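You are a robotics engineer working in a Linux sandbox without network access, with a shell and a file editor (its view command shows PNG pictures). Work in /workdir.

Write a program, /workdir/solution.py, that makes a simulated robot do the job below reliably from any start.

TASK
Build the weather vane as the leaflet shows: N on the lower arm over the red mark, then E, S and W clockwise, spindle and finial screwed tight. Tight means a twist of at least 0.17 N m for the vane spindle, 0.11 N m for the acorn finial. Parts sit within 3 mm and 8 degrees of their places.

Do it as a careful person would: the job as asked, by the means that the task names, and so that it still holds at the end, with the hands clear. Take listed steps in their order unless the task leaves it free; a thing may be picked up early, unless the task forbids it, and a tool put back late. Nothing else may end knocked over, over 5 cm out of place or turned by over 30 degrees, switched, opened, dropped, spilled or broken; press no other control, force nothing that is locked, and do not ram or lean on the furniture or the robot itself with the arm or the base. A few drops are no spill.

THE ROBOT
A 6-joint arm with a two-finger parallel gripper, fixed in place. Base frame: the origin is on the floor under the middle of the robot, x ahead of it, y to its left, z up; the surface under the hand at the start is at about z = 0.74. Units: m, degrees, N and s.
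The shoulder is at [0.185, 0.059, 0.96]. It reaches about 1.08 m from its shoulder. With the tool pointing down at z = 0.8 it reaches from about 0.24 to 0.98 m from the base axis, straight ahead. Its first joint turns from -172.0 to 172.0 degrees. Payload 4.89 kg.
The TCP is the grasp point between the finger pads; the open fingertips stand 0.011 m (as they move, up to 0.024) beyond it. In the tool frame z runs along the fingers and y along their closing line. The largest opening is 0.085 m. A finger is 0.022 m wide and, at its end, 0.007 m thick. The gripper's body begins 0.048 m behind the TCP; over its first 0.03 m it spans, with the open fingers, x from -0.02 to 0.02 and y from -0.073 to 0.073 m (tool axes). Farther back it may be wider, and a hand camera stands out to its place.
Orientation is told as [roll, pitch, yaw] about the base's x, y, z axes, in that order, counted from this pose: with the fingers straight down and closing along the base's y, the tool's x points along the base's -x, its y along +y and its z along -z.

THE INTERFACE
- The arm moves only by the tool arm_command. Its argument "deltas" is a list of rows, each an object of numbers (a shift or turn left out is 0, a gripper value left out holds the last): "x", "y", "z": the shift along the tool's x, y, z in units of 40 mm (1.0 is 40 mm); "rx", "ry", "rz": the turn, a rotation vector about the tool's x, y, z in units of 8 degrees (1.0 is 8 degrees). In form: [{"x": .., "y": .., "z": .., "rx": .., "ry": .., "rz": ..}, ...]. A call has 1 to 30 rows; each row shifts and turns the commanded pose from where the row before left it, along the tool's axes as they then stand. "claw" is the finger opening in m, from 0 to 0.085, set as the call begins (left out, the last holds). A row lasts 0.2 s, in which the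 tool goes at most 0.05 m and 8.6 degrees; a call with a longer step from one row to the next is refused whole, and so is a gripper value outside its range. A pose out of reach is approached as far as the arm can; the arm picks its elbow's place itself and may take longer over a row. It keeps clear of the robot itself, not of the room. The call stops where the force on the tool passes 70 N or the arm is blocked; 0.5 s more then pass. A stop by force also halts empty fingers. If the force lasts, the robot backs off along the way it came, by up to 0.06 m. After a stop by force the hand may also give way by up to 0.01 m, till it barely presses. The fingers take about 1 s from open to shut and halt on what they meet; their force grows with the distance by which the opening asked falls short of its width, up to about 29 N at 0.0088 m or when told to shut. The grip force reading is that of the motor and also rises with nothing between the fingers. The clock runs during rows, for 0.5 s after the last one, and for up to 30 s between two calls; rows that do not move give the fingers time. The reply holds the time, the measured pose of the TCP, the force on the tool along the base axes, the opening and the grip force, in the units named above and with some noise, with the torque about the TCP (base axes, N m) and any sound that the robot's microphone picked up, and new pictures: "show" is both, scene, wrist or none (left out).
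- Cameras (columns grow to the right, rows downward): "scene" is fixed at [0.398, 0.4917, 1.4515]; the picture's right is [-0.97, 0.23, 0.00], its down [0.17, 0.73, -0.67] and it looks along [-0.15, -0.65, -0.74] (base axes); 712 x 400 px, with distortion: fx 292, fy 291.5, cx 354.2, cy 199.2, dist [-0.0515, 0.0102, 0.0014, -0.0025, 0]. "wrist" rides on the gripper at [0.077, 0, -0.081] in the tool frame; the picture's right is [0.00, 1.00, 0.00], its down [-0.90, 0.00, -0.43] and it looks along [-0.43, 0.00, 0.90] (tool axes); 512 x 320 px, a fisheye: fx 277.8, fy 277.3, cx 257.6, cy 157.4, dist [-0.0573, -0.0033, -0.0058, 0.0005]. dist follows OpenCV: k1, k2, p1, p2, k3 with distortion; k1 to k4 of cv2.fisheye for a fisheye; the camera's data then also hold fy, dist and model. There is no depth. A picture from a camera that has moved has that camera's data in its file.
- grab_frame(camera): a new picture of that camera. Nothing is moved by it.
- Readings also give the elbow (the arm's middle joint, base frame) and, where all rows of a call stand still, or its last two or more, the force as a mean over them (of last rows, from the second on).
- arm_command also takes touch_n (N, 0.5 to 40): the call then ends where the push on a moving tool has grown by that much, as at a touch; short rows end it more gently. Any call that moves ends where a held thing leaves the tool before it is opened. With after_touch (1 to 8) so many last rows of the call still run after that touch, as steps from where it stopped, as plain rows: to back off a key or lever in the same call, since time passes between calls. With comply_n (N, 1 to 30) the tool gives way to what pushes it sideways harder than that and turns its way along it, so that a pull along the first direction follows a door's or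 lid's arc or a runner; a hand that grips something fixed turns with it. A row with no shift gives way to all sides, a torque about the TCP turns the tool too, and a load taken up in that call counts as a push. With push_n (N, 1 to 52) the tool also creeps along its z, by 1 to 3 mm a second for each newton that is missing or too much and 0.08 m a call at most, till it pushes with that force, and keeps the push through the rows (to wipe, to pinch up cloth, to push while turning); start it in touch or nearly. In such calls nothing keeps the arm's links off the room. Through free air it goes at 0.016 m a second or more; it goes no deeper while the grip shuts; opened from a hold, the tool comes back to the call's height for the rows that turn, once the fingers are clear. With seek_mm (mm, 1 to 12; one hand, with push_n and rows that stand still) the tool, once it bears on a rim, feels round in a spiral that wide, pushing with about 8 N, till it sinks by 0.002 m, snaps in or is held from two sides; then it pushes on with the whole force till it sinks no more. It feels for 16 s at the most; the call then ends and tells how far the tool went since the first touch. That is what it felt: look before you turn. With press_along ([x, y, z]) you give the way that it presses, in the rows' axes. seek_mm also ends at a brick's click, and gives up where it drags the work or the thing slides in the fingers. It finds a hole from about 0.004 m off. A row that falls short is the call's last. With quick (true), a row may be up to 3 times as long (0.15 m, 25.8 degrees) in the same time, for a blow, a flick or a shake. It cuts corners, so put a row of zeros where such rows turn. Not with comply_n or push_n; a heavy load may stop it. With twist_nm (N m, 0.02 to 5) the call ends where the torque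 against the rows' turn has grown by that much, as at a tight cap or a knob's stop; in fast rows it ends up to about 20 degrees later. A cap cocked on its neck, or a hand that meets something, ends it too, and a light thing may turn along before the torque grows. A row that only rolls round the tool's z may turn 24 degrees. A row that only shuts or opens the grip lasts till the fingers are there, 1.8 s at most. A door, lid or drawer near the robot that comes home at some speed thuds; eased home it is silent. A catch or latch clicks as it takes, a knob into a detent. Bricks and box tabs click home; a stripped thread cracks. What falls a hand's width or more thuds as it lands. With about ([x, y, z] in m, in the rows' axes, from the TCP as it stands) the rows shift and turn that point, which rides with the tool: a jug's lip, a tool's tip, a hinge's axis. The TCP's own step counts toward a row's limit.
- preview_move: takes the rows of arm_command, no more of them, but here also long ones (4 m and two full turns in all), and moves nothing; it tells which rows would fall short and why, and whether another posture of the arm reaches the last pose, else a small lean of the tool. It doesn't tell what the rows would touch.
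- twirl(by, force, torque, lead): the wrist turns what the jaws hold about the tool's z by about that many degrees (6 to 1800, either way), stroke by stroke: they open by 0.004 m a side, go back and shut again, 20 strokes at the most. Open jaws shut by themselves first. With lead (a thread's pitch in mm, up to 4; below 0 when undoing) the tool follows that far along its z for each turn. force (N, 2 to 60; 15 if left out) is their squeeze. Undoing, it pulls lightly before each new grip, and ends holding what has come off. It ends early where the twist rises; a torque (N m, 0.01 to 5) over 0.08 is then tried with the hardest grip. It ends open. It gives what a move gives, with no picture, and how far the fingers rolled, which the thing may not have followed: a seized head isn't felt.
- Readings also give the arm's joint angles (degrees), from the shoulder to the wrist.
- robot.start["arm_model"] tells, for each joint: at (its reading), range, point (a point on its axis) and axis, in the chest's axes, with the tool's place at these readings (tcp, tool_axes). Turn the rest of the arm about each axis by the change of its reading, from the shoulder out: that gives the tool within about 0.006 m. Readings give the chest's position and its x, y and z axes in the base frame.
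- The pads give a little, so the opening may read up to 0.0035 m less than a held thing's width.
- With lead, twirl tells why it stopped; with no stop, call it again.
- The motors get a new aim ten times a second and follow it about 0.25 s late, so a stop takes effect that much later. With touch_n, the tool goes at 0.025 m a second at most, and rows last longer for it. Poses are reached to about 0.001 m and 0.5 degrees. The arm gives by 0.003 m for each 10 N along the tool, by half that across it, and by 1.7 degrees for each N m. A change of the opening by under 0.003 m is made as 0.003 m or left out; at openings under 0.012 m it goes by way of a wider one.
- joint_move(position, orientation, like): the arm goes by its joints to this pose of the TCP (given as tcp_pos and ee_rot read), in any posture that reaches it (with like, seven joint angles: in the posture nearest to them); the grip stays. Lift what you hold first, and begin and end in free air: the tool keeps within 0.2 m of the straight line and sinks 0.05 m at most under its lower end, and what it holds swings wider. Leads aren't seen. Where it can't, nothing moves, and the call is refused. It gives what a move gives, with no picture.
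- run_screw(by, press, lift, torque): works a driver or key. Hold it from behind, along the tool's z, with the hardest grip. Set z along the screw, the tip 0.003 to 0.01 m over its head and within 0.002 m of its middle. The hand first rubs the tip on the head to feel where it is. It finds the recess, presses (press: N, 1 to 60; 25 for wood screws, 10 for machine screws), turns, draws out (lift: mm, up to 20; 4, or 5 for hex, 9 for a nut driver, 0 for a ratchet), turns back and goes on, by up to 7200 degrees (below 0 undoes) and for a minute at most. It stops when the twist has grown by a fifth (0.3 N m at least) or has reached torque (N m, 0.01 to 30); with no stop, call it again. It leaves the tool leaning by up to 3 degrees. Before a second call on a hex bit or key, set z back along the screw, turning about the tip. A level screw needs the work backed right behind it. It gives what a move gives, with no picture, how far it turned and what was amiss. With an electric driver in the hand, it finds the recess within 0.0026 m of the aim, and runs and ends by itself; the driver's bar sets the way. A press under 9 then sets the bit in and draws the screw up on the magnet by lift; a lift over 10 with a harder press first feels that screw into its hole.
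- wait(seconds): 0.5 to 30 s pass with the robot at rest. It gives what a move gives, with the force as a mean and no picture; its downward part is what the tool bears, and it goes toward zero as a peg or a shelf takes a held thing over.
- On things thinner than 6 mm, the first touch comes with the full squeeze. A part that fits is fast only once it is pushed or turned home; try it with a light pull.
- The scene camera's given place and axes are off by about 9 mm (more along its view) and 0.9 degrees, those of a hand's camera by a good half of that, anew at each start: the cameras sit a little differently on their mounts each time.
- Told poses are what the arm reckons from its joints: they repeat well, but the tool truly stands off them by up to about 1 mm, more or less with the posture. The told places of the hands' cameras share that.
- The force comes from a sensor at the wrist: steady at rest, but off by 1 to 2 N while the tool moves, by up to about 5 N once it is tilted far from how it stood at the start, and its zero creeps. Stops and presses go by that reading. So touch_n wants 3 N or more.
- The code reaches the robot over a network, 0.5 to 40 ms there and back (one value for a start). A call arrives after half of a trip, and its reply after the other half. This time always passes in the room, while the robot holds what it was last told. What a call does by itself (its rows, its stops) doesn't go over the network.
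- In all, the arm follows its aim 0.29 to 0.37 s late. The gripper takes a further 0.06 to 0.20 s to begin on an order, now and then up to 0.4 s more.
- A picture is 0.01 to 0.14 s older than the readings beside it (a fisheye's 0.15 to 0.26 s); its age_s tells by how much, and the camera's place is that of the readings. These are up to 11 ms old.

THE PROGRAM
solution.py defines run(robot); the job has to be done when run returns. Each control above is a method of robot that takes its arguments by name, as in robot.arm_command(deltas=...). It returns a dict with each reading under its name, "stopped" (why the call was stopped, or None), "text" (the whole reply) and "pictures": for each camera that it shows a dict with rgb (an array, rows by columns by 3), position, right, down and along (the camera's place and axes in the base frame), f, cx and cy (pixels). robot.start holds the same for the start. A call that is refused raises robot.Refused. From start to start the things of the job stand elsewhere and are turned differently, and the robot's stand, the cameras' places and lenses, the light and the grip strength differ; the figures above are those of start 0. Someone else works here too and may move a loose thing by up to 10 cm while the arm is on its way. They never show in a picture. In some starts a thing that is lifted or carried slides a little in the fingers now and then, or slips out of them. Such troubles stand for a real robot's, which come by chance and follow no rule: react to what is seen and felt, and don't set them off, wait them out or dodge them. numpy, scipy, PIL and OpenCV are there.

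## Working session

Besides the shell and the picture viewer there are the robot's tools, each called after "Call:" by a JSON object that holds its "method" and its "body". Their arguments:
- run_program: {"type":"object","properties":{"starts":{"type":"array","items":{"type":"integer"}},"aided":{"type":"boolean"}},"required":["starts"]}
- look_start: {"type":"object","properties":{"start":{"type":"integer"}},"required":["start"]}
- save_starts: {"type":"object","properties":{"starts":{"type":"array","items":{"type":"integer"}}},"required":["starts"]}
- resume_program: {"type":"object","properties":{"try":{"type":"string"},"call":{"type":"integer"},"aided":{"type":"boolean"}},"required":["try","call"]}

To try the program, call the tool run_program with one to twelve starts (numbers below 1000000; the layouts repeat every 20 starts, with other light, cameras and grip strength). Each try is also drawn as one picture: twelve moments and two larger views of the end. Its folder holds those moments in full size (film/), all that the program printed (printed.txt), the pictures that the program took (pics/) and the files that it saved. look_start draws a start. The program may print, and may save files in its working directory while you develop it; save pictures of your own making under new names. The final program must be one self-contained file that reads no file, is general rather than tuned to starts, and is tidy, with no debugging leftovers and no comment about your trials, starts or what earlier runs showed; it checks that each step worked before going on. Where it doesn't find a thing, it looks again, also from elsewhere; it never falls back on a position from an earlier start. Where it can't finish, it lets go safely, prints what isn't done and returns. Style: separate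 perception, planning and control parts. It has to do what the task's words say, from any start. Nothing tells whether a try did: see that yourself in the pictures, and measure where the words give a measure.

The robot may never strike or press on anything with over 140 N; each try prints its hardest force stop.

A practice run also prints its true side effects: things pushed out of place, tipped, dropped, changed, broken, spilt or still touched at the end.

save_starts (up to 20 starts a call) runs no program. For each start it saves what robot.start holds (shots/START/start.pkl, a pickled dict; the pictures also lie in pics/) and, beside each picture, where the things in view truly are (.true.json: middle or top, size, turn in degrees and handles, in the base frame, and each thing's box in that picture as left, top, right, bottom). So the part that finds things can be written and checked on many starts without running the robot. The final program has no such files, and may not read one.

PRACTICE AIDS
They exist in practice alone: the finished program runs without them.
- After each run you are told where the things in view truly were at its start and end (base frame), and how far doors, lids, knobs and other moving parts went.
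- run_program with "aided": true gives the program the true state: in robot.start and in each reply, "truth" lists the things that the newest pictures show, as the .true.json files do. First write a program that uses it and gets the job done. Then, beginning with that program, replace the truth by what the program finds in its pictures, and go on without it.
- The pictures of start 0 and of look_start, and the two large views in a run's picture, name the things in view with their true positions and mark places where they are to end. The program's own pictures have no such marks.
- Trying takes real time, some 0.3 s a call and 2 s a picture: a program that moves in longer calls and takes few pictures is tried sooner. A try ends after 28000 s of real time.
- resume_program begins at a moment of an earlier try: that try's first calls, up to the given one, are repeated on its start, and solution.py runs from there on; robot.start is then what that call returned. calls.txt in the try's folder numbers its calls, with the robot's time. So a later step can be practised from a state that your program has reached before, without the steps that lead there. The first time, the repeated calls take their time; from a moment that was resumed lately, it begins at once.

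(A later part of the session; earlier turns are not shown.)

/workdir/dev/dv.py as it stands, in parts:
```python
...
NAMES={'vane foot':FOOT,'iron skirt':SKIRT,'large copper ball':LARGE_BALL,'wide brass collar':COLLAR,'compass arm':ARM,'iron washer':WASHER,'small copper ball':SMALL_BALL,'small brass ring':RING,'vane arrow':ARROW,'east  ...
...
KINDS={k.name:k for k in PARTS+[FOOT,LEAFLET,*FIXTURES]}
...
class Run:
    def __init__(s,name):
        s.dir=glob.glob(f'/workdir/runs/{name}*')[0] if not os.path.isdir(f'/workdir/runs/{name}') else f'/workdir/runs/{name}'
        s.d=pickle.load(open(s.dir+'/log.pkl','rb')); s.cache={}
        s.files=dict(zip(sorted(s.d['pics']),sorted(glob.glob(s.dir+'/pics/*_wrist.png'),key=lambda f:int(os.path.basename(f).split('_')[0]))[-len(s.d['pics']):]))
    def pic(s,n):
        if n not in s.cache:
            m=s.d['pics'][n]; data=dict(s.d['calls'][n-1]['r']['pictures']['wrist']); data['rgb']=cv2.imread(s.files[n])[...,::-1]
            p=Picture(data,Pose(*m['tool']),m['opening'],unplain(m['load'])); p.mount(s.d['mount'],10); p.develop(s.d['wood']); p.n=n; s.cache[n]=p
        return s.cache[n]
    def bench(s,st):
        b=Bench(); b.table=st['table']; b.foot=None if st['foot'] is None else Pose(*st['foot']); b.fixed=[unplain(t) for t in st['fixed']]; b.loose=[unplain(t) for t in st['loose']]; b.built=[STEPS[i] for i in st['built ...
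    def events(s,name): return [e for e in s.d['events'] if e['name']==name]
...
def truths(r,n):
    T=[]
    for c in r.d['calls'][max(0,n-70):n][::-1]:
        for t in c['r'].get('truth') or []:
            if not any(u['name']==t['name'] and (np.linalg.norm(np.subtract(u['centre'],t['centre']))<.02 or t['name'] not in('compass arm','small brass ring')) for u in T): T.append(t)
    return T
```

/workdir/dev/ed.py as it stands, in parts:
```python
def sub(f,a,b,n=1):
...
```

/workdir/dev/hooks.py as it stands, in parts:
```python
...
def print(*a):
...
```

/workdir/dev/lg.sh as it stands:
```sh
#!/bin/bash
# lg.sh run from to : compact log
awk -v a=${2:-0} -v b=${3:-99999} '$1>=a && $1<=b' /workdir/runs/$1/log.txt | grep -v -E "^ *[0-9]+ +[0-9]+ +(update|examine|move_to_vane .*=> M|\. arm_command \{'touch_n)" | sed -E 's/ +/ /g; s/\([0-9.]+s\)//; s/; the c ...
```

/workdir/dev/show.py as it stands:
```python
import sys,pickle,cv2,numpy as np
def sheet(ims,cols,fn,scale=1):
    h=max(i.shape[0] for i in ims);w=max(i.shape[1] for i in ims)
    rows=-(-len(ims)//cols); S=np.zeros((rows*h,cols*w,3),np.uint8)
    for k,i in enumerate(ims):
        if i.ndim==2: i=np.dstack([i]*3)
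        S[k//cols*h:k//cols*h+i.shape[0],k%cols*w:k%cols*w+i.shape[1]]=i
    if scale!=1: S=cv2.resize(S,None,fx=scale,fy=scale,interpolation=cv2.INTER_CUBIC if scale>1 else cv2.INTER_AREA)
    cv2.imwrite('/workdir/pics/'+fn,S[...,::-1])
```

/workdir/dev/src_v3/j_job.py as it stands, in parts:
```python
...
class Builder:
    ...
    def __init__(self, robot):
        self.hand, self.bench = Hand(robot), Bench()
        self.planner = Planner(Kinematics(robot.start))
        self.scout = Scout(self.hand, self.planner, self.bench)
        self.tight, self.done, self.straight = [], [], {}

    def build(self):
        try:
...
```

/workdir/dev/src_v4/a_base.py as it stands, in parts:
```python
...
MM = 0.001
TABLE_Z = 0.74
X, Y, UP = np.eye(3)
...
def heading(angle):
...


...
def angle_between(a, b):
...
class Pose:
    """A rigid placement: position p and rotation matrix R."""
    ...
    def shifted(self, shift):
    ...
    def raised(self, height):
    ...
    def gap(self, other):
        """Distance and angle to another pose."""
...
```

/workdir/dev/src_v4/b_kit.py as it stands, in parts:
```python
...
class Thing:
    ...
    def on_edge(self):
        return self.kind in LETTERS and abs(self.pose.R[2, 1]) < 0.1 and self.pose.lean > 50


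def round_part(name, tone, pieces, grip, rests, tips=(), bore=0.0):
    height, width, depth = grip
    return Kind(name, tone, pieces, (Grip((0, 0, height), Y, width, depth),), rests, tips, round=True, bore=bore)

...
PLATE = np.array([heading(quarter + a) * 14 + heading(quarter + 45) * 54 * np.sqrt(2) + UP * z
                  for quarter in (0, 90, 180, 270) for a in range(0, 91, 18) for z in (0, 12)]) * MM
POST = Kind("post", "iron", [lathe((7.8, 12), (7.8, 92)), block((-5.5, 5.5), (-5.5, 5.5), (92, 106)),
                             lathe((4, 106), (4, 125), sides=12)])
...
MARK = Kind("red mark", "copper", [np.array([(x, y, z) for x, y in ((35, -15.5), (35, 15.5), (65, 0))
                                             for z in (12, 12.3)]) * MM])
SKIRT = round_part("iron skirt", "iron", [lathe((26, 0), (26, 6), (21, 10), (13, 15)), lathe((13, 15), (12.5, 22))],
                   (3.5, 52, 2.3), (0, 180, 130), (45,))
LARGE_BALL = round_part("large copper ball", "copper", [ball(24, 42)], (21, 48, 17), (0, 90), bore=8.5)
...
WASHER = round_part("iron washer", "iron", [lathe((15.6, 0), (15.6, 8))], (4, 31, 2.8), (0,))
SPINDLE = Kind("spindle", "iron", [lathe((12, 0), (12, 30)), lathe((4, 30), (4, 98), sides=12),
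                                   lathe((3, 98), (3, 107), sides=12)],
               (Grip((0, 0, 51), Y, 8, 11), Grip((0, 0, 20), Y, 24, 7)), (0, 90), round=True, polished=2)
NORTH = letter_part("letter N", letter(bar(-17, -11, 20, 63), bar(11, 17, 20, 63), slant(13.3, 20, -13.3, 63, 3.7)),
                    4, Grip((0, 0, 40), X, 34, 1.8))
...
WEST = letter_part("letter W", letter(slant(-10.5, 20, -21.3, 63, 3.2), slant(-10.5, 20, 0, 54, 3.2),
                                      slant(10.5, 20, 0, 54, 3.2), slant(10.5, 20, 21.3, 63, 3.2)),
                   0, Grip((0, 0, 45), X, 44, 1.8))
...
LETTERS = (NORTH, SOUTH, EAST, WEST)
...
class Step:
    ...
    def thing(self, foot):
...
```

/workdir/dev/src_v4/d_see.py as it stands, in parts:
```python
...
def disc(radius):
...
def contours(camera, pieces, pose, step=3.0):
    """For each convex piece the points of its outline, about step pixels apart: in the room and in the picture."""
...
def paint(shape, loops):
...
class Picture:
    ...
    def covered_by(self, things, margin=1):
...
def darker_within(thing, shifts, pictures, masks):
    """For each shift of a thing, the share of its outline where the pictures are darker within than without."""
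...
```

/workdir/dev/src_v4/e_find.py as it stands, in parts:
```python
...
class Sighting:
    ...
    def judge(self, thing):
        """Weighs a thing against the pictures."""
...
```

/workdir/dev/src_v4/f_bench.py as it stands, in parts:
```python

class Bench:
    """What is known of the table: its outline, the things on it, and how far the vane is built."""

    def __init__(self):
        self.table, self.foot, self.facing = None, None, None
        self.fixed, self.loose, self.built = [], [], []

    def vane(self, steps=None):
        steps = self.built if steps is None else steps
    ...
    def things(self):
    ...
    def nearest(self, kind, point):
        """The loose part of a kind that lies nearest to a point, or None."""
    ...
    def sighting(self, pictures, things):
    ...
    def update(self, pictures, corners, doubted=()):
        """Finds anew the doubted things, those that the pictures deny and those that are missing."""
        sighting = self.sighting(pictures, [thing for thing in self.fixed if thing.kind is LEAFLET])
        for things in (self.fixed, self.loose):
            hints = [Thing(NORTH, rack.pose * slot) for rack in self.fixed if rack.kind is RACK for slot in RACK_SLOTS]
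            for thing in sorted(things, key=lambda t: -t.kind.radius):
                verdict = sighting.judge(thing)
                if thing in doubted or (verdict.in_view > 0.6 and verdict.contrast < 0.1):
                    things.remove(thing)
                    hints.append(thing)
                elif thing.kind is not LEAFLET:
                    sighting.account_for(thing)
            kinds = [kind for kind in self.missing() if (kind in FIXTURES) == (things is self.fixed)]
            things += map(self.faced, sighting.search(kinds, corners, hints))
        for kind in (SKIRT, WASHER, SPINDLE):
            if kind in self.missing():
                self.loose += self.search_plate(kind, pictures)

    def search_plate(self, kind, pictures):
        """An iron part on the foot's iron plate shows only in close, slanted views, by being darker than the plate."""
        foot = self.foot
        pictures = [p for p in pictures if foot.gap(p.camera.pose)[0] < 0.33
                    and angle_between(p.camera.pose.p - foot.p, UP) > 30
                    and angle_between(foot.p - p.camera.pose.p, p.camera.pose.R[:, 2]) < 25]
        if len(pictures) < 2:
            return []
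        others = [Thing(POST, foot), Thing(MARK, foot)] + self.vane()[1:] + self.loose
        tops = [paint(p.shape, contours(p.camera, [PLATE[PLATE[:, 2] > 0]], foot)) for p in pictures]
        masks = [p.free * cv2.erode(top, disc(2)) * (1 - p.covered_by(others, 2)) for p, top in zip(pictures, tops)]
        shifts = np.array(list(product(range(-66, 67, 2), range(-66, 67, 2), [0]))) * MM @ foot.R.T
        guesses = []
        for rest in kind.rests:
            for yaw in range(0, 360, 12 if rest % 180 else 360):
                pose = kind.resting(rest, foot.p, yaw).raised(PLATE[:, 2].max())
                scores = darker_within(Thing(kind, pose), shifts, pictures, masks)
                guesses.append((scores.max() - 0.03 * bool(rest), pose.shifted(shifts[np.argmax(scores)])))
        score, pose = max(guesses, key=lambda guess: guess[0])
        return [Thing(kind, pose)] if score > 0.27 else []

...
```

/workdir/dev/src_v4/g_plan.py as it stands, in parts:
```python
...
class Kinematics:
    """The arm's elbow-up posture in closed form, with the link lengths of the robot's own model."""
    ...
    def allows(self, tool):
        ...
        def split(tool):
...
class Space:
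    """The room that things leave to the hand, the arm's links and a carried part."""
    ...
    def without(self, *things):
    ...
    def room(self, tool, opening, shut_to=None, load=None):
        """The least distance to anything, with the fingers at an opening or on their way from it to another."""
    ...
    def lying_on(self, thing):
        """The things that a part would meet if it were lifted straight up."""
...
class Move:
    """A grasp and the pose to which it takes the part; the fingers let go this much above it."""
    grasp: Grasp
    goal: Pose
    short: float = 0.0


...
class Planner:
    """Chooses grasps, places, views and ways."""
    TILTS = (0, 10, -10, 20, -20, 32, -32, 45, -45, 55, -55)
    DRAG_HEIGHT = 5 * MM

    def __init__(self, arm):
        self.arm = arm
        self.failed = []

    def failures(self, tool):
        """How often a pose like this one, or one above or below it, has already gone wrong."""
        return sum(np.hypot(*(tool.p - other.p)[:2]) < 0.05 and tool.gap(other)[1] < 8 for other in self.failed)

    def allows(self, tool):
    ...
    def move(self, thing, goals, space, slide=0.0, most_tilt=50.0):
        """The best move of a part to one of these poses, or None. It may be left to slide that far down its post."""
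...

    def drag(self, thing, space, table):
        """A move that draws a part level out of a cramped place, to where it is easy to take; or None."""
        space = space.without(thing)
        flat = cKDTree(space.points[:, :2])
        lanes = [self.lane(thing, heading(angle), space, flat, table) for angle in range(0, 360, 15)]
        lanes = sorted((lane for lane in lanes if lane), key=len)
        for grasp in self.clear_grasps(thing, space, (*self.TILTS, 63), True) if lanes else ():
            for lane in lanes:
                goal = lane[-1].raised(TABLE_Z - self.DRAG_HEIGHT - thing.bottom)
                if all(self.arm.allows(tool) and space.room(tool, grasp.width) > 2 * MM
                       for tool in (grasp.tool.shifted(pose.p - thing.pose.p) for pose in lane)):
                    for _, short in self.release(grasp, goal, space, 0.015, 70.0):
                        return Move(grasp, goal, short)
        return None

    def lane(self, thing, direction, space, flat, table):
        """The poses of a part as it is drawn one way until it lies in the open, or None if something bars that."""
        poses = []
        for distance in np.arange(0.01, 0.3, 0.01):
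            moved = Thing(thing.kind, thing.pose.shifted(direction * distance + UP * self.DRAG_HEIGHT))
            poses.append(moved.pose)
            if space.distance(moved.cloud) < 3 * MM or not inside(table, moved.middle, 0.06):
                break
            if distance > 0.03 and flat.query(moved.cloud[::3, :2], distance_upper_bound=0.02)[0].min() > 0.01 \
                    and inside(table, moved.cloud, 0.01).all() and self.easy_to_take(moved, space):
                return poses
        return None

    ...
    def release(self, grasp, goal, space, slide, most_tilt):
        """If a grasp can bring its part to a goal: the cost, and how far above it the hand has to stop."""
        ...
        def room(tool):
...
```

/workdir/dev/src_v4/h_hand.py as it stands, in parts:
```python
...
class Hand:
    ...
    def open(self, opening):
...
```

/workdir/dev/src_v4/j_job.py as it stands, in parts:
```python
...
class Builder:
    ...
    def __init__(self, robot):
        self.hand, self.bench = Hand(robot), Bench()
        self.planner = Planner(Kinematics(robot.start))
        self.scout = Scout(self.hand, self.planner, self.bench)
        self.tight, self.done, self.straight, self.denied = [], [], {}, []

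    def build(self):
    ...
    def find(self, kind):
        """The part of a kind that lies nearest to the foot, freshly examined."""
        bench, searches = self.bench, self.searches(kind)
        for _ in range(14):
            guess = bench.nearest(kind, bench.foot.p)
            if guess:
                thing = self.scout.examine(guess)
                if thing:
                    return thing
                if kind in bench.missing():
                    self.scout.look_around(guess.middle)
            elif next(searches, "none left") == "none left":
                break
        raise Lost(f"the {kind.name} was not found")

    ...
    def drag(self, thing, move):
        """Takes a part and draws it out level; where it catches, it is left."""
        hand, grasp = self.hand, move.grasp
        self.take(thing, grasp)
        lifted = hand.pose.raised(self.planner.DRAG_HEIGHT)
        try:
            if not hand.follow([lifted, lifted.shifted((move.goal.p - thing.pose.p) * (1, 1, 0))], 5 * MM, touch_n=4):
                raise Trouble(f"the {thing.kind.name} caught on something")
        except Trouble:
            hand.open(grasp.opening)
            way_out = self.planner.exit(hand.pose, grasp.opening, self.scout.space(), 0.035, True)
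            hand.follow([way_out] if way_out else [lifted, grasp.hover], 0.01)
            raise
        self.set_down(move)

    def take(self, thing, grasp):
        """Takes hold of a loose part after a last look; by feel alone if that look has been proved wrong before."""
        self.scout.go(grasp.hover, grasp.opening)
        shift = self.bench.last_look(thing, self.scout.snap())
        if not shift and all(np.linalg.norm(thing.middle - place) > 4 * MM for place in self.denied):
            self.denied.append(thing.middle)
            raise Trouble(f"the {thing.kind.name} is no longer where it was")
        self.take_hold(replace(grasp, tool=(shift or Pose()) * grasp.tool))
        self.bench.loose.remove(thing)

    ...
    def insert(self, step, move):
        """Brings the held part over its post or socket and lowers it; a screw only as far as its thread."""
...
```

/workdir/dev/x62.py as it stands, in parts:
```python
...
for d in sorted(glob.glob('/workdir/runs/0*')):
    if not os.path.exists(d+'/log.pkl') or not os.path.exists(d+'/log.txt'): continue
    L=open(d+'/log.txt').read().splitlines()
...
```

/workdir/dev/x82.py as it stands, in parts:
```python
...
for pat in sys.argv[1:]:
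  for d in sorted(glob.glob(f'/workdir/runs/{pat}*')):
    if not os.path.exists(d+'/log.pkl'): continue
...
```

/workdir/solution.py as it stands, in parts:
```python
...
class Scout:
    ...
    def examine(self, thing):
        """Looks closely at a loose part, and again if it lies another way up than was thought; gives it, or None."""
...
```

View /workdir/pics/a.png

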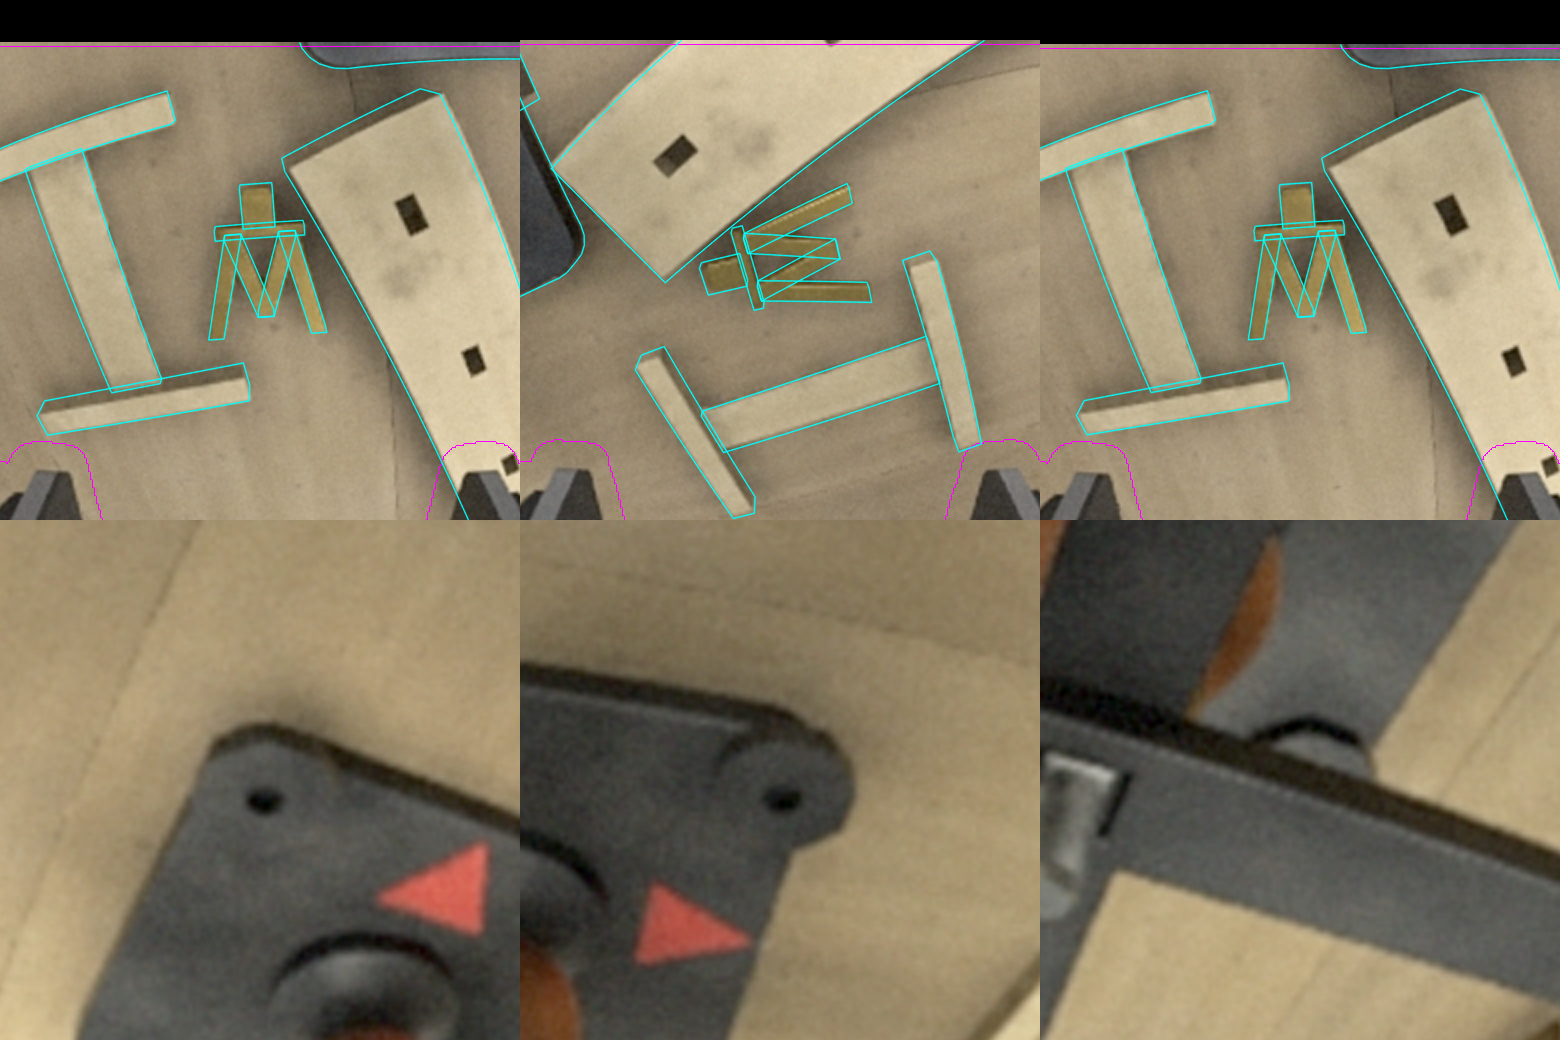

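```bash
cd /workdir; python3 - <<'E'
import sys; sys.path.insert(0,'dev')
from ed import *
f='g_plan.py'
sub(f,'''    """A grasp and the pose to which it takes the part; the fingers let go this much above it."""
    grasp: Grasp
    goal: Pose
    short: float = 0.0
''','''    """A grasp and the pose to which it takes the part; the fingers let go short of it. A dragged part is lifted."""
    grasp: Grasp
    goal: Pose
    short: float = 0.0
    lift: float = 0.0
''')
sub(f,"    DRAG_HEIGHT = 5 * MM\n","")
sub(f,'''    def drag(self, thing, space, table):
        """A move that draws a part level out of a cramped place, to where it is easy to take; or None."""
        space = space.without(thing)
        flat = cKDTree(space.points[:, :2])
        lanes = [self.lane(thing, heading(angle), space, flat, table) for angle in range(0, 360, 15)]
''','''    def drag(self, thing, space, table):
        """A move that draws a part out of a cramped place, to where it is easy to take; or None. It stays just above
        the table if it can, and else goes over the low things around it."""
        space = space.without(thing)
        lifts = (5 * MM,) if space.lying_on(thing) or thing.kind.radius > 0.06 else (5 * MM, 30 * MM)
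        return next(filter(None, (self.level_move(thing, lift, space, table) for lift in lifts)), None)

    def level_move(self, thing, lift, space, table):
        lifted, flat = Thing(thing.kind, thing.pose.raised(lift)), cKDTree(space.points[:, :2])
        lanes = [self.lane(lifted, heading(angle), space, flat, table) for angle in range(0, 360, 15)]
''')
sub(f,'''                goal = lane[-1].raised(TABLE_Z - self.DRAG_HEIGHT - thing.bottom)
                if all(self.arm.allows(tool) and space.room(tool, grasp.width) > 2 * MM
                       for tool in (grasp.tool.shifted(pose.p - thing.pose.p) for pose in lane)):
                    for _, short in self.release(grasp, goal, space, 0.015, 70.0):
                        return Move(grasp, goal, short)
''','''                goal = lane[-1].raised(TABLE_Z - lifted.bottom)
                way = [thing.pose.raised(h) for h in np.arange(0.01, lift, 0.01)] + lane
                if all(self.arm.allows(tool) and space.room(tool, grasp.width) > 2 * MM
                       for tool in (grasp.tool.shifted(pose.p - thing.pose.p) for pose in way)):
                    for _, short in self.release(grasp, goal, space, 0.015, 70.0):
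                        return Move(grasp, goal, short, lift)
''')
sub(f,"thing.pose.shifted(direction * distance + UP * self.DRAG_HEIGHT)","thing.pose.shifted(direction * distance)")
sub('j_job.py',"hand.pose.raised(self.planner.DRAG_HEIGHT)","hand.pose.raised(move.lift)")
f='f_bench.py'
sub(f,'''        tops = [paint(p.shape, contours(p.camera, [PLATE[PLATE[:, 2] > 0]], foot)) for p in pictures]
        masks = [p.free * cv2.erode(top, disc(2)) * (1 - p.covered_by(others, 2)) for p, top in zip(pictures, tops)]
''','''        masks = []
        for p in pictures:
            top, slab = (paint(p.shape, contours(p.camera, [piece], foot)) for piece in (PLATE[PLATE[:, 2] > 0], PLATE))
            off_rim = cv2.erode(top, disc(2)) | cv2.erode(1 - slab, disc(2))
            masks.append(p.free * off_rim * (1 - p.covered_by(others, 2)))
''')
E
cd dev; export OMP_NUM_THREADS=1; cat > x89.py <<'E'
from dv import *
for name,kind in (('043_start145',WEST),('042_start145',NORTH),('041_start139',LARGE_BALL)):
  r=Run(name); arm=Kinematics(r.d['start'])
  for e in [e for e in r.events('set_aside') if e['args'][0][0]==kind.name][-4:]:
    b=r.bench(e['state']); pl=Planner(arm); sp=Space(arm,b.things())
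    t=b.nearest(kind,b.foot.p); t0=time.time()
    m=pl.drag(t,sp,b.table); print(name,e['n'],m and (m.grasp.tool.p*1000,m.grasp.tool.R[:,2],round(m.grasp.width,3),(m.goal.p-t.pose.p)*1000,m.short,m.lift),round(time.time()-t0,1))
E
cat > x90.py <<'E'
from dv import *
import re
src=open('/workdir/dev/src_v4/f_bench.py').read().replace('class Bench','class Old'); exec(src)
n=0
for pat in sys.argv[1:]:
  for d in sorted(glob.glob(f'/workdir/runs/{pat}*')):
    if not os.path.exists(d+'/log.pkl'): continue
    name=os.path.basename(d); r=Run(name); k=0
    for e in r.events('search_plate'):
        b=r.bench(e['state']); kind=KINDS[e['args'][0]] if isinstance(e['args'][0],str) else None
        P=[r.pic(i) for i in e['args'][1]] if len(e['args'][1])<6 else None
        if not P: continue
        t0=time.time(); new=b.search_plate(kind,P)
        if time.time()-t0<0.02: continue
        old=Old.search_plate(b,kind,P); k+=1
        T=[u['centre'] for u in truths(r,e['n']) if NAMES.get(u['name']) is kind]
        f=lambda L:[(np.round((t.middle-T[0])*1000).tolist() if T else t.middle) for t in L]
        print(name,e['n'],kind.name,'old',f(old),'new',f(new),flush=True)
        r.cache.clear()
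        if k>=4: break
E
python3 x89.py > a.txt 2>&1 & timeout 100 python3 x90.py 043 042 041 03 > b.txt 2>&1; wait; cat a.txt b.txt
```

```text
043_start145 627 (array([ 831.7 , -222.52,  759.84]), array([-0.3 ,  0.17, -0.94]), np.float64(0.07), array([ -95.  , -164.54,   -0.  ]), np.float64(0.006), 0.03) 2.4
043_start145 639 (array([ 831.76, -222.52,  759.84]), array([-0.3 ,  0.17, -0.94]), np.float64(0.07), array([ -95.  , -164.54,    0.  ]), np.float64(0.006), 0.03) 2.4
043_start145 655 (array([ 831.96, -222.38,  759.84]), array([-0.3 ,  0.17, -0.94]), np.float64(0.07), array([ -95.  , -164.54,    0.  ]), np.float64(0.006), 0.03) 2.5
043_start145 667 (array([ 831.79, -222.38,  759.84]), array([-0.3 ,  0.17, -0.94]), np.float64(0.07), array([ -95.  , -164.54,    0.  ]), np.float64(0.006), 0.03) 2.5
042_start145 562 (array([861.27, -36.87, 804.79]), array([ 0.,  0., -1.]), 0.006, array([-48.3 ,  12.94, -24.09]), np.float64(0.012), 0.005) 0.9
042_start145 570 (array([861.49, -37.  , 804.5 ]), array([ 0.,  0., -1.]), 0.006, array([-48.3 ,  12.94, -23.79]), np.float64(0.012), 0.005) 1.0
042_start145 582 (array([861.8 , -37.08, 804.15]), array([ 0.,  0., -1.]), 0.006, array([-48.3 ,  12.94, -23.26]), np.float64(0.012), 0.005) 1.0
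042_start145 590 (array([861.44, -36.86, 804.64]), array([ 0.,  0., -1.]), 0.006, array([-48.3 ,  12.94, -24.03]), np.float64(0.012), 0.005) 0.9
041_start139 243 (array([ 619.6 , -222.46,  778.66]), array([ 0.,  0., -1.]), np.float64(0.048), array([40.  ,  0.  ,  0.23]), np.float64(0.0), 0.005) 2.1
041_start139 261 (array([ 619.56, -222.37,  778.75]), array([ 0.,  0., -1.]), np.float64(0.048), array([40.  ,  0.  ,  0.09]), np.float64(0.0), 0.005) 2.1
041_start139 279 (array([ 619.59, -222.51,  778.78]), array([ 0.,  0., -1.]), np.float64(0.048), array([40.  ,  0.  ,  0.05]), np.float64(0.0), 0.005) 2.1
041_start139 297 (array([ 619.73, -222.5 ,  778.7 ]), array([ 0.,  0., -1.]), np.float64(0.048), array([40.  ,  0.  ,  0.14]), np.float64(0.0), 0.005) 2.0
```

```bash
cd /workdir/dev; export OMP_NUM_THREADS=1; python3 - <<'E'
from dv import *
r=Run('043_start152')
print([ (e['n'],e['args']) for e in r.events('search_plate')][:2], set(e['name'] for e in r.d['events']))
E
./lg.sh 043_start152 212 330 | grep -E "search_plate|found|look_around|survey" | cut -c1-150 | head
```

```text
[] {'complete', 'last_look', 'track_foot', 'find_foot', 'update', 'seen_on_vane'}
 212 483 found iron washer@[676, -375, 16]y-0l0<err[-0.1, -0.9, 0.5] y-158 l0>
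 218 498 search_plate iron washer [pic214 pic216 pic218] => [] 
 218 498 look_around [0.676, -0.375, 0.756]
 224 512 search_plate iron washer [pic220 pic222 pic224] => [] 
 224 512 look_around [0.674, -0.456, 0.74] [[0.25 -80 25] [0.25 0 25] [0.25 80 25]]
 230 528 found iron washer@[676, -374, 16]y169l0<err[0.1, -0.3, 0.5] y-158 l0>
 236 544 search_plate iron washer [pic232 pic234 pic236] => [] 
 236 544 look_around [0.676, -0.374, 0.756]
 242 558 search_plate iron washer [pic238 pic240 pic242] => [] 
 242 558 look_around [0.674, -0.456, 0.74]
```

```bash
cd /workdir/dev; export OMP_NUM_THREADS=1; cat > x90.py <<'E'
from dv import *
import re
src=open('/workdir/dev/src_v4/f_bench.py').read().replace('class Bench','class Old'); exec(src)
for pat in sys.argv[1:]:
  for d in sorted(glob.glob(f'/workdir/runs/{pat}*')):
    if not os.path.exists(d+'/log.pkl'): continue
    L=[l for l in open(d+'/log.txt') if 'search_plate' in l and l.count('pic')==3]
    if not L: continue
    name=os.path.basename(d); r=Run(name); k=0
    for l in L:
        n=int(l.split()[0]); kind=[K for K in (SKIRT,WASHER,SPINDLE) if K.name in l][0]
        e=[e for e in r.events('update') if e['n']==n]
        if not e: continue
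        b=r.bench(e[0]['state']); b.loose=[t for t in b.loose if t.kind is not kind]
        P=[r.pic(int(i)) for i in re.findall(r'pic(\d+)',l)]
        t0=time.time(); new=b.search_plate(kind,P)
        if time.time()-t0<0.02: continue
        old=Old.search_plate(b,kind,P); k+=1
        T=[u['centre'] for u in truths(r,n) if NAMES.get(u['name']) is kind]
        f=lambda L:[(np.round((t.middle-T[0])*1000).tolist() if T else t.middle) for t in L]
        print(name,n,kind.name,'old',f(old),'new',f(new),flush=True)
        r.cache.clear()
        if k>=4: break
E
timeout 100 python3 x90.py 04 > a.txt 2>&1 & timeout 100 python3 x90.py 03 02 > b.txt 2>&1; wait; cat a.txt b.txt
```

```text
043_start152 218 iron washer old [] new []
043_start152 236 iron washer old [] new []
043_start152 254 iron washer old [] new []
043_start152 400 iron washer old [] new []
032_start76 327 iron washer old [] new []
036_start38 6 iron washer old [] new []
025_start38 257 iron washer old [] new []
```

```bash
cd /workdir/dev; export OMP_NUM_THREADS=1; cat > x91.py <<'E'
from dv import *
r=Run('043_start152')
for n in (212,218,224,230,236,242,254,400):
    e=[e for e in r.events('update') if e['n']==n][0]; b=r.bench(e['state']); b.loose=[t for t in b.loose if t.kind is not WASHER]
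    P=[r.pic(i) for i in e['args'][0]]; foot=b.foot
    W=Thing(WASHER,Pose((0.676,-0.3745,0.752)))
    others = [Thing(POST, foot), Thing(MARK, foot)] + b.vane()[1:] + b.loose
    masks=[]
    for p in P:
        top, slab = (paint(p.shape, contours(p.camera, [piece], foot)) for piece in (PLATE[PLATE[:, 2] > 0], PLATE))
        off_rim = cv2.erode(top, disc(2)) | cv2.erode(1 - slab, disc(2))
        masks.append(p.free * off_rim * (1 - p.covered_by(others, 2)))
    sh=np.array(list(product((-2,-1,0,1,2),(-2,-1,0,1,2),[0])))*MM
    s=b.sighting(P,b.fixed+b.loose)
    print(n,[round(darker_within(W,sh,[p],[m]).max(),2) for p,m in zip(P,masks)],darker_within(W,sh,P,masks).max().round(2),darker_within(W,sh,P,[p.free for p in P]).max().round(2),[(round(foot.gap(p.camera.pose)[0],2),round(angle_between(p.camera.pose.p - foot.p, UP)),round(angle_between(foot.p - p.camera.pose.p, p.camera.pose.R[:, 2]))) for p in P])
    v=s.judge(W); print('    ',round(v.in_view,2),round(v.contrast,2),round(v.support,2),v.merit)
E
python3 x91.py
```

```text
212 [np.float64(0.26), np.float64(0.33), np.float64(0.56)] 0.36 0.45 [(0.37, 14, 6), (0.36, 5, 8), (0.36, 11, 13)]
     0.19 0.36 1.0 0.00033904083712117656
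218 [np.float64(0.02), np.float64(0.43), np.float64(0.31)] 0.24 0.54 [(0.32, 49, 5), (0.3, 46, 16), (0.23, 24, 30)]
     0.05 0.1 0.93 0.00011801201036438819
224 [np.float64(0.28), np.float64(0.21), np.float64(0.42)] 0.28 0.43 [(0.38, 23, 2), (0.37, 13, 12), (0.36, 12, 21)]
     0.14 0.25 1.0 0.00021948989625440363
230 [np.float64(0.31), np.float64(0.48), np.float64(0.89)] 0.52 0.68 [(0.25, 40, 10), (0.25, 40, 11), (0.25, 40, 11)]
     0.18 0.39 0.94 0.0004445448291666917
236 [np.float64(0.01), np.float64(0.41), np.float64(0.28)] 0.22 0.51 [(0.32, 49, 5), (0.3, 46, 16), (0.23, 23, 30)]
     0.05 0.06 0.95 0.00011467003228742829
242 [np.float64(0.26), np.float64(0.25), np.float64(0.41)] 0.3 0.46 [(0.38, 22, 2), (0.37, 13, 12), (0.36, 12, 21)]
     0.14 0.26 1.0 0.0002241247480390756
254 [np.float64(0.03), np.float64(0.41), np.float64(0.28)] 0.23 0.51 [(0.32, 49, 4), (0.3, 46, 16), (0.23, 23, 30)]
     0.05 0.07 0.97 0.00011310020821094505
400 [np.float64(0.01), np.float64(0.42), np.float64(0.28)] 0.23 0.51 [(0.32, 49, 5), (0.3, 46, 16), (0.23, 23, 30)]
     0.06 0.04 0.95 0.00013275308783493553
```

```bash
cd /workdir; cp dev/src_v4/f_bench.py src/f_bench.py; python3 - <<'E'
import sys; sys.path.insert(0,'dev')
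from ed import *
f='j_job.py'
sub(f,'''        """The part of a kind that lies nearest to the foot, freshly examined."""
        bench, searches = self.bench, self.searches(kind)
        for _ in range(14):
            guess = bench.nearest(kind, bench.foot.p)
            if guess:
                thing = self.scout.examine(guess)
                if thing:
                    return thing
''','''        """The part of a kind that lies nearest to the foot: freshly examined, or else found twice in one place."""
        bench, searches = self.bench, self.searches(kind)
        for _ in range(14):
            guess = bench.nearest(kind, bench.foot.p)
            if guess:
                if guess.count_at(self.unconfirmed) == 1:
                    self.unconfirmed.append(guess.middle)
                    return guess
                thing = self.scout.examine(guess)
                if thing:
                    return thing
                self.unconfirmed.append(guess.middle)
''')
sub(f,"if not shift and all(np.linalg.norm(thing.middle - place) > 4 * MM for place in self.denied):","if not shift and not thing.count_at(self.denied):")
sub(f,"        self.tight, self.done, self.straight, self.denied = [], [], {}, []\n","        self.tight, self.done, self.straight = [], [], {}\n        self.unconfirmed, self.denied = [], []  # where a close look and a last look have failed to show a part\n")
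sub('b_kit.py','''        return self.kind in LETTERS and abs(self.pose.R[2, 1]) < 0.1 and self.pose.lean > 50
''','''        return self.kind in LETTERS and abs(self.pose.R[2, 1]) < 0.1 and self.pose.lean > 50

    def count_at(self, places):
        """How many of the places are about where it lies."""
        return sum(np.linalg.norm(self.middle - place) < 4 * MM for place in places)
''')
E
./build.sh; awk 'length>120' solution.py; python3 -m pyflakes solution.py 2>&1 | head; grep -n "DRAG_HEIGHT\|DEV\b\|INJ" solution.py; python3 -c "import solution"; sed -n 1,40p solution.py; cd dev; python3 x89.py | cut -c1-60; cd ..; diff dev/src_v4/g_plan.py src/g_plan.py | head -70
```

```text
2365 solution.py
python3.13: No module named pyflakes
"""Builds the weather vane of the leaflet with a six-joint arm and its hand camera.

The file has five parts: geometry and the kit's shapes, perception, planning, control, and the job itself.
Lengths are in metres and angles in degrees; the kit's drawings are written in millimetres.
"""
from collections import Counter
from contextlib import suppress
from dataclasses import dataclass, replace
from functools import cached_property, lru_cache
from itertools import product

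import cv2
import numpy as np
from scipy.spatial import ConvexHull, cKDTree
from scipy.spatial.transform import Rotation

# ======================================================================================================================
# Geometry
# ======================================================================================================================

MM = 0.001
TABLE_Z = 0.74
X, Y, UP = np.eye(3)
FINGERS_DOWN = np.diag([-1.0, 1.0, -1.0])


def unit(v):
    return v / (np.linalg.norm(v, axis=-1, keepdims=True) + 1e-12)


def wrap(angle):
    return (angle + 180.0) % 360.0 - 180.0


def heading(angle):
    return np.array([np.cos(np.radians(angle)), np.sin(np.radians(angle)), 0.0])


def bearing(v):
    return float(np.degrees(np.arctan2(v[1], v[0])))
043_start145 627 (array([ 831.7 , -222.52,  759.84]), array(
043_start145 639 (array([ 831.76, -222.52,  759.84]), array(
043_start145 655 (array([ 831.96, -222.38,  759.84]), array(
043_start145 667 (array([ 831.79, -222.38,  759.84]), array(
042_start145 562 (array([861.27, -36.87, 804.79]), array([ 0
042_start145 570 (array([861.49, -37.  , 804.5 ]), array([ 0
042_start145 582 (array([861.8 , -37.08, 804.15]), array([ 0
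042_start145 590 (array([861.44, -36.86, 804.64]), array([ 0
041_start139 243 (array([ 619.6 , -222.46,  778.66]), array(
041_start139 261 (array([ 619.56, -222.37,  778.75]), array(
041_start139 279 (array([ 619.59, -222.51,  778.78]), array(
041_start139 297 (array([ 619.73, -222.5 ,  778.7 ]), array(
147c147
<     """A grasp and the pose to which it takes the part; the fingers let go this much above it."""
---
>     """A grasp and the pose to which it takes the part; the fingers let go short of it. A dragged part is lifted."""
150a151
>     lift: float = 0.0
204d204
<     DRAG_HEIGHT = 5 * MM
314c314,315
<         """A move that draws a part level out of a cramped place, to where it is easy to take; or None."""
---
>         """A move that draws a part out of a cramped place, to where it is easy to take; or None. It stays just above
>         the table if it can, and else goes over the low things around it."""
316,317c317,322
<         flat = cKDTree(space.points[:, :2])
<         lanes = [self.lane(thing, heading(angle), space, flat, table) for angle in range(0, 360, 15)]
---
>         lifts = (5 * MM,) if space.lying_on(thing) or thing.kind.radius > 0.06 else (5 * MM, 30 * MM)
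>         return next(filter(None, (self.level_move(thing, lift, space, table) for lift in lifts)), None)
> 
>     def level_move(self, thing, lift, space, table):
>         lifted, flat = Thing(thing.kind, thing.pose.raised(lift)), cKDTree(space.points[:, :2])
>         lanes = [self.lane(lifted, heading(angle), space, flat, table) for angle in range(0, 360, 15)]
321c326,327
<                 goal = lane[-1].raised(TABLE_Z - self.DRAG_HEIGHT - thing.bottom)
---
>                 goal = lane[-1].raised(TABLE_Z - lifted.bottom)
>                 way = [thing.pose.raised(h) for h in np.arange(0.01, lift, 0.01)] + lane
323c329
<                        for tool in (grasp.tool.shifted(pose.p - thing.pose.p) for pose in lane)):
---
>                        for tool in (grasp.tool.shifted(pose.p - thing.pose.p) for pose in way)):
325c331
<                         return Move(grasp, goal, short)
---
>                         return Move(grasp, goal, short, lift)
332c338
<             moved = Thing(thing.kind, thing.pose.shifted(direction * distance + UP * self.DRAG_HEIGHT))
---
>             moved = Thing(thing.kind, thing.pose.shifted(direction * distance))
```

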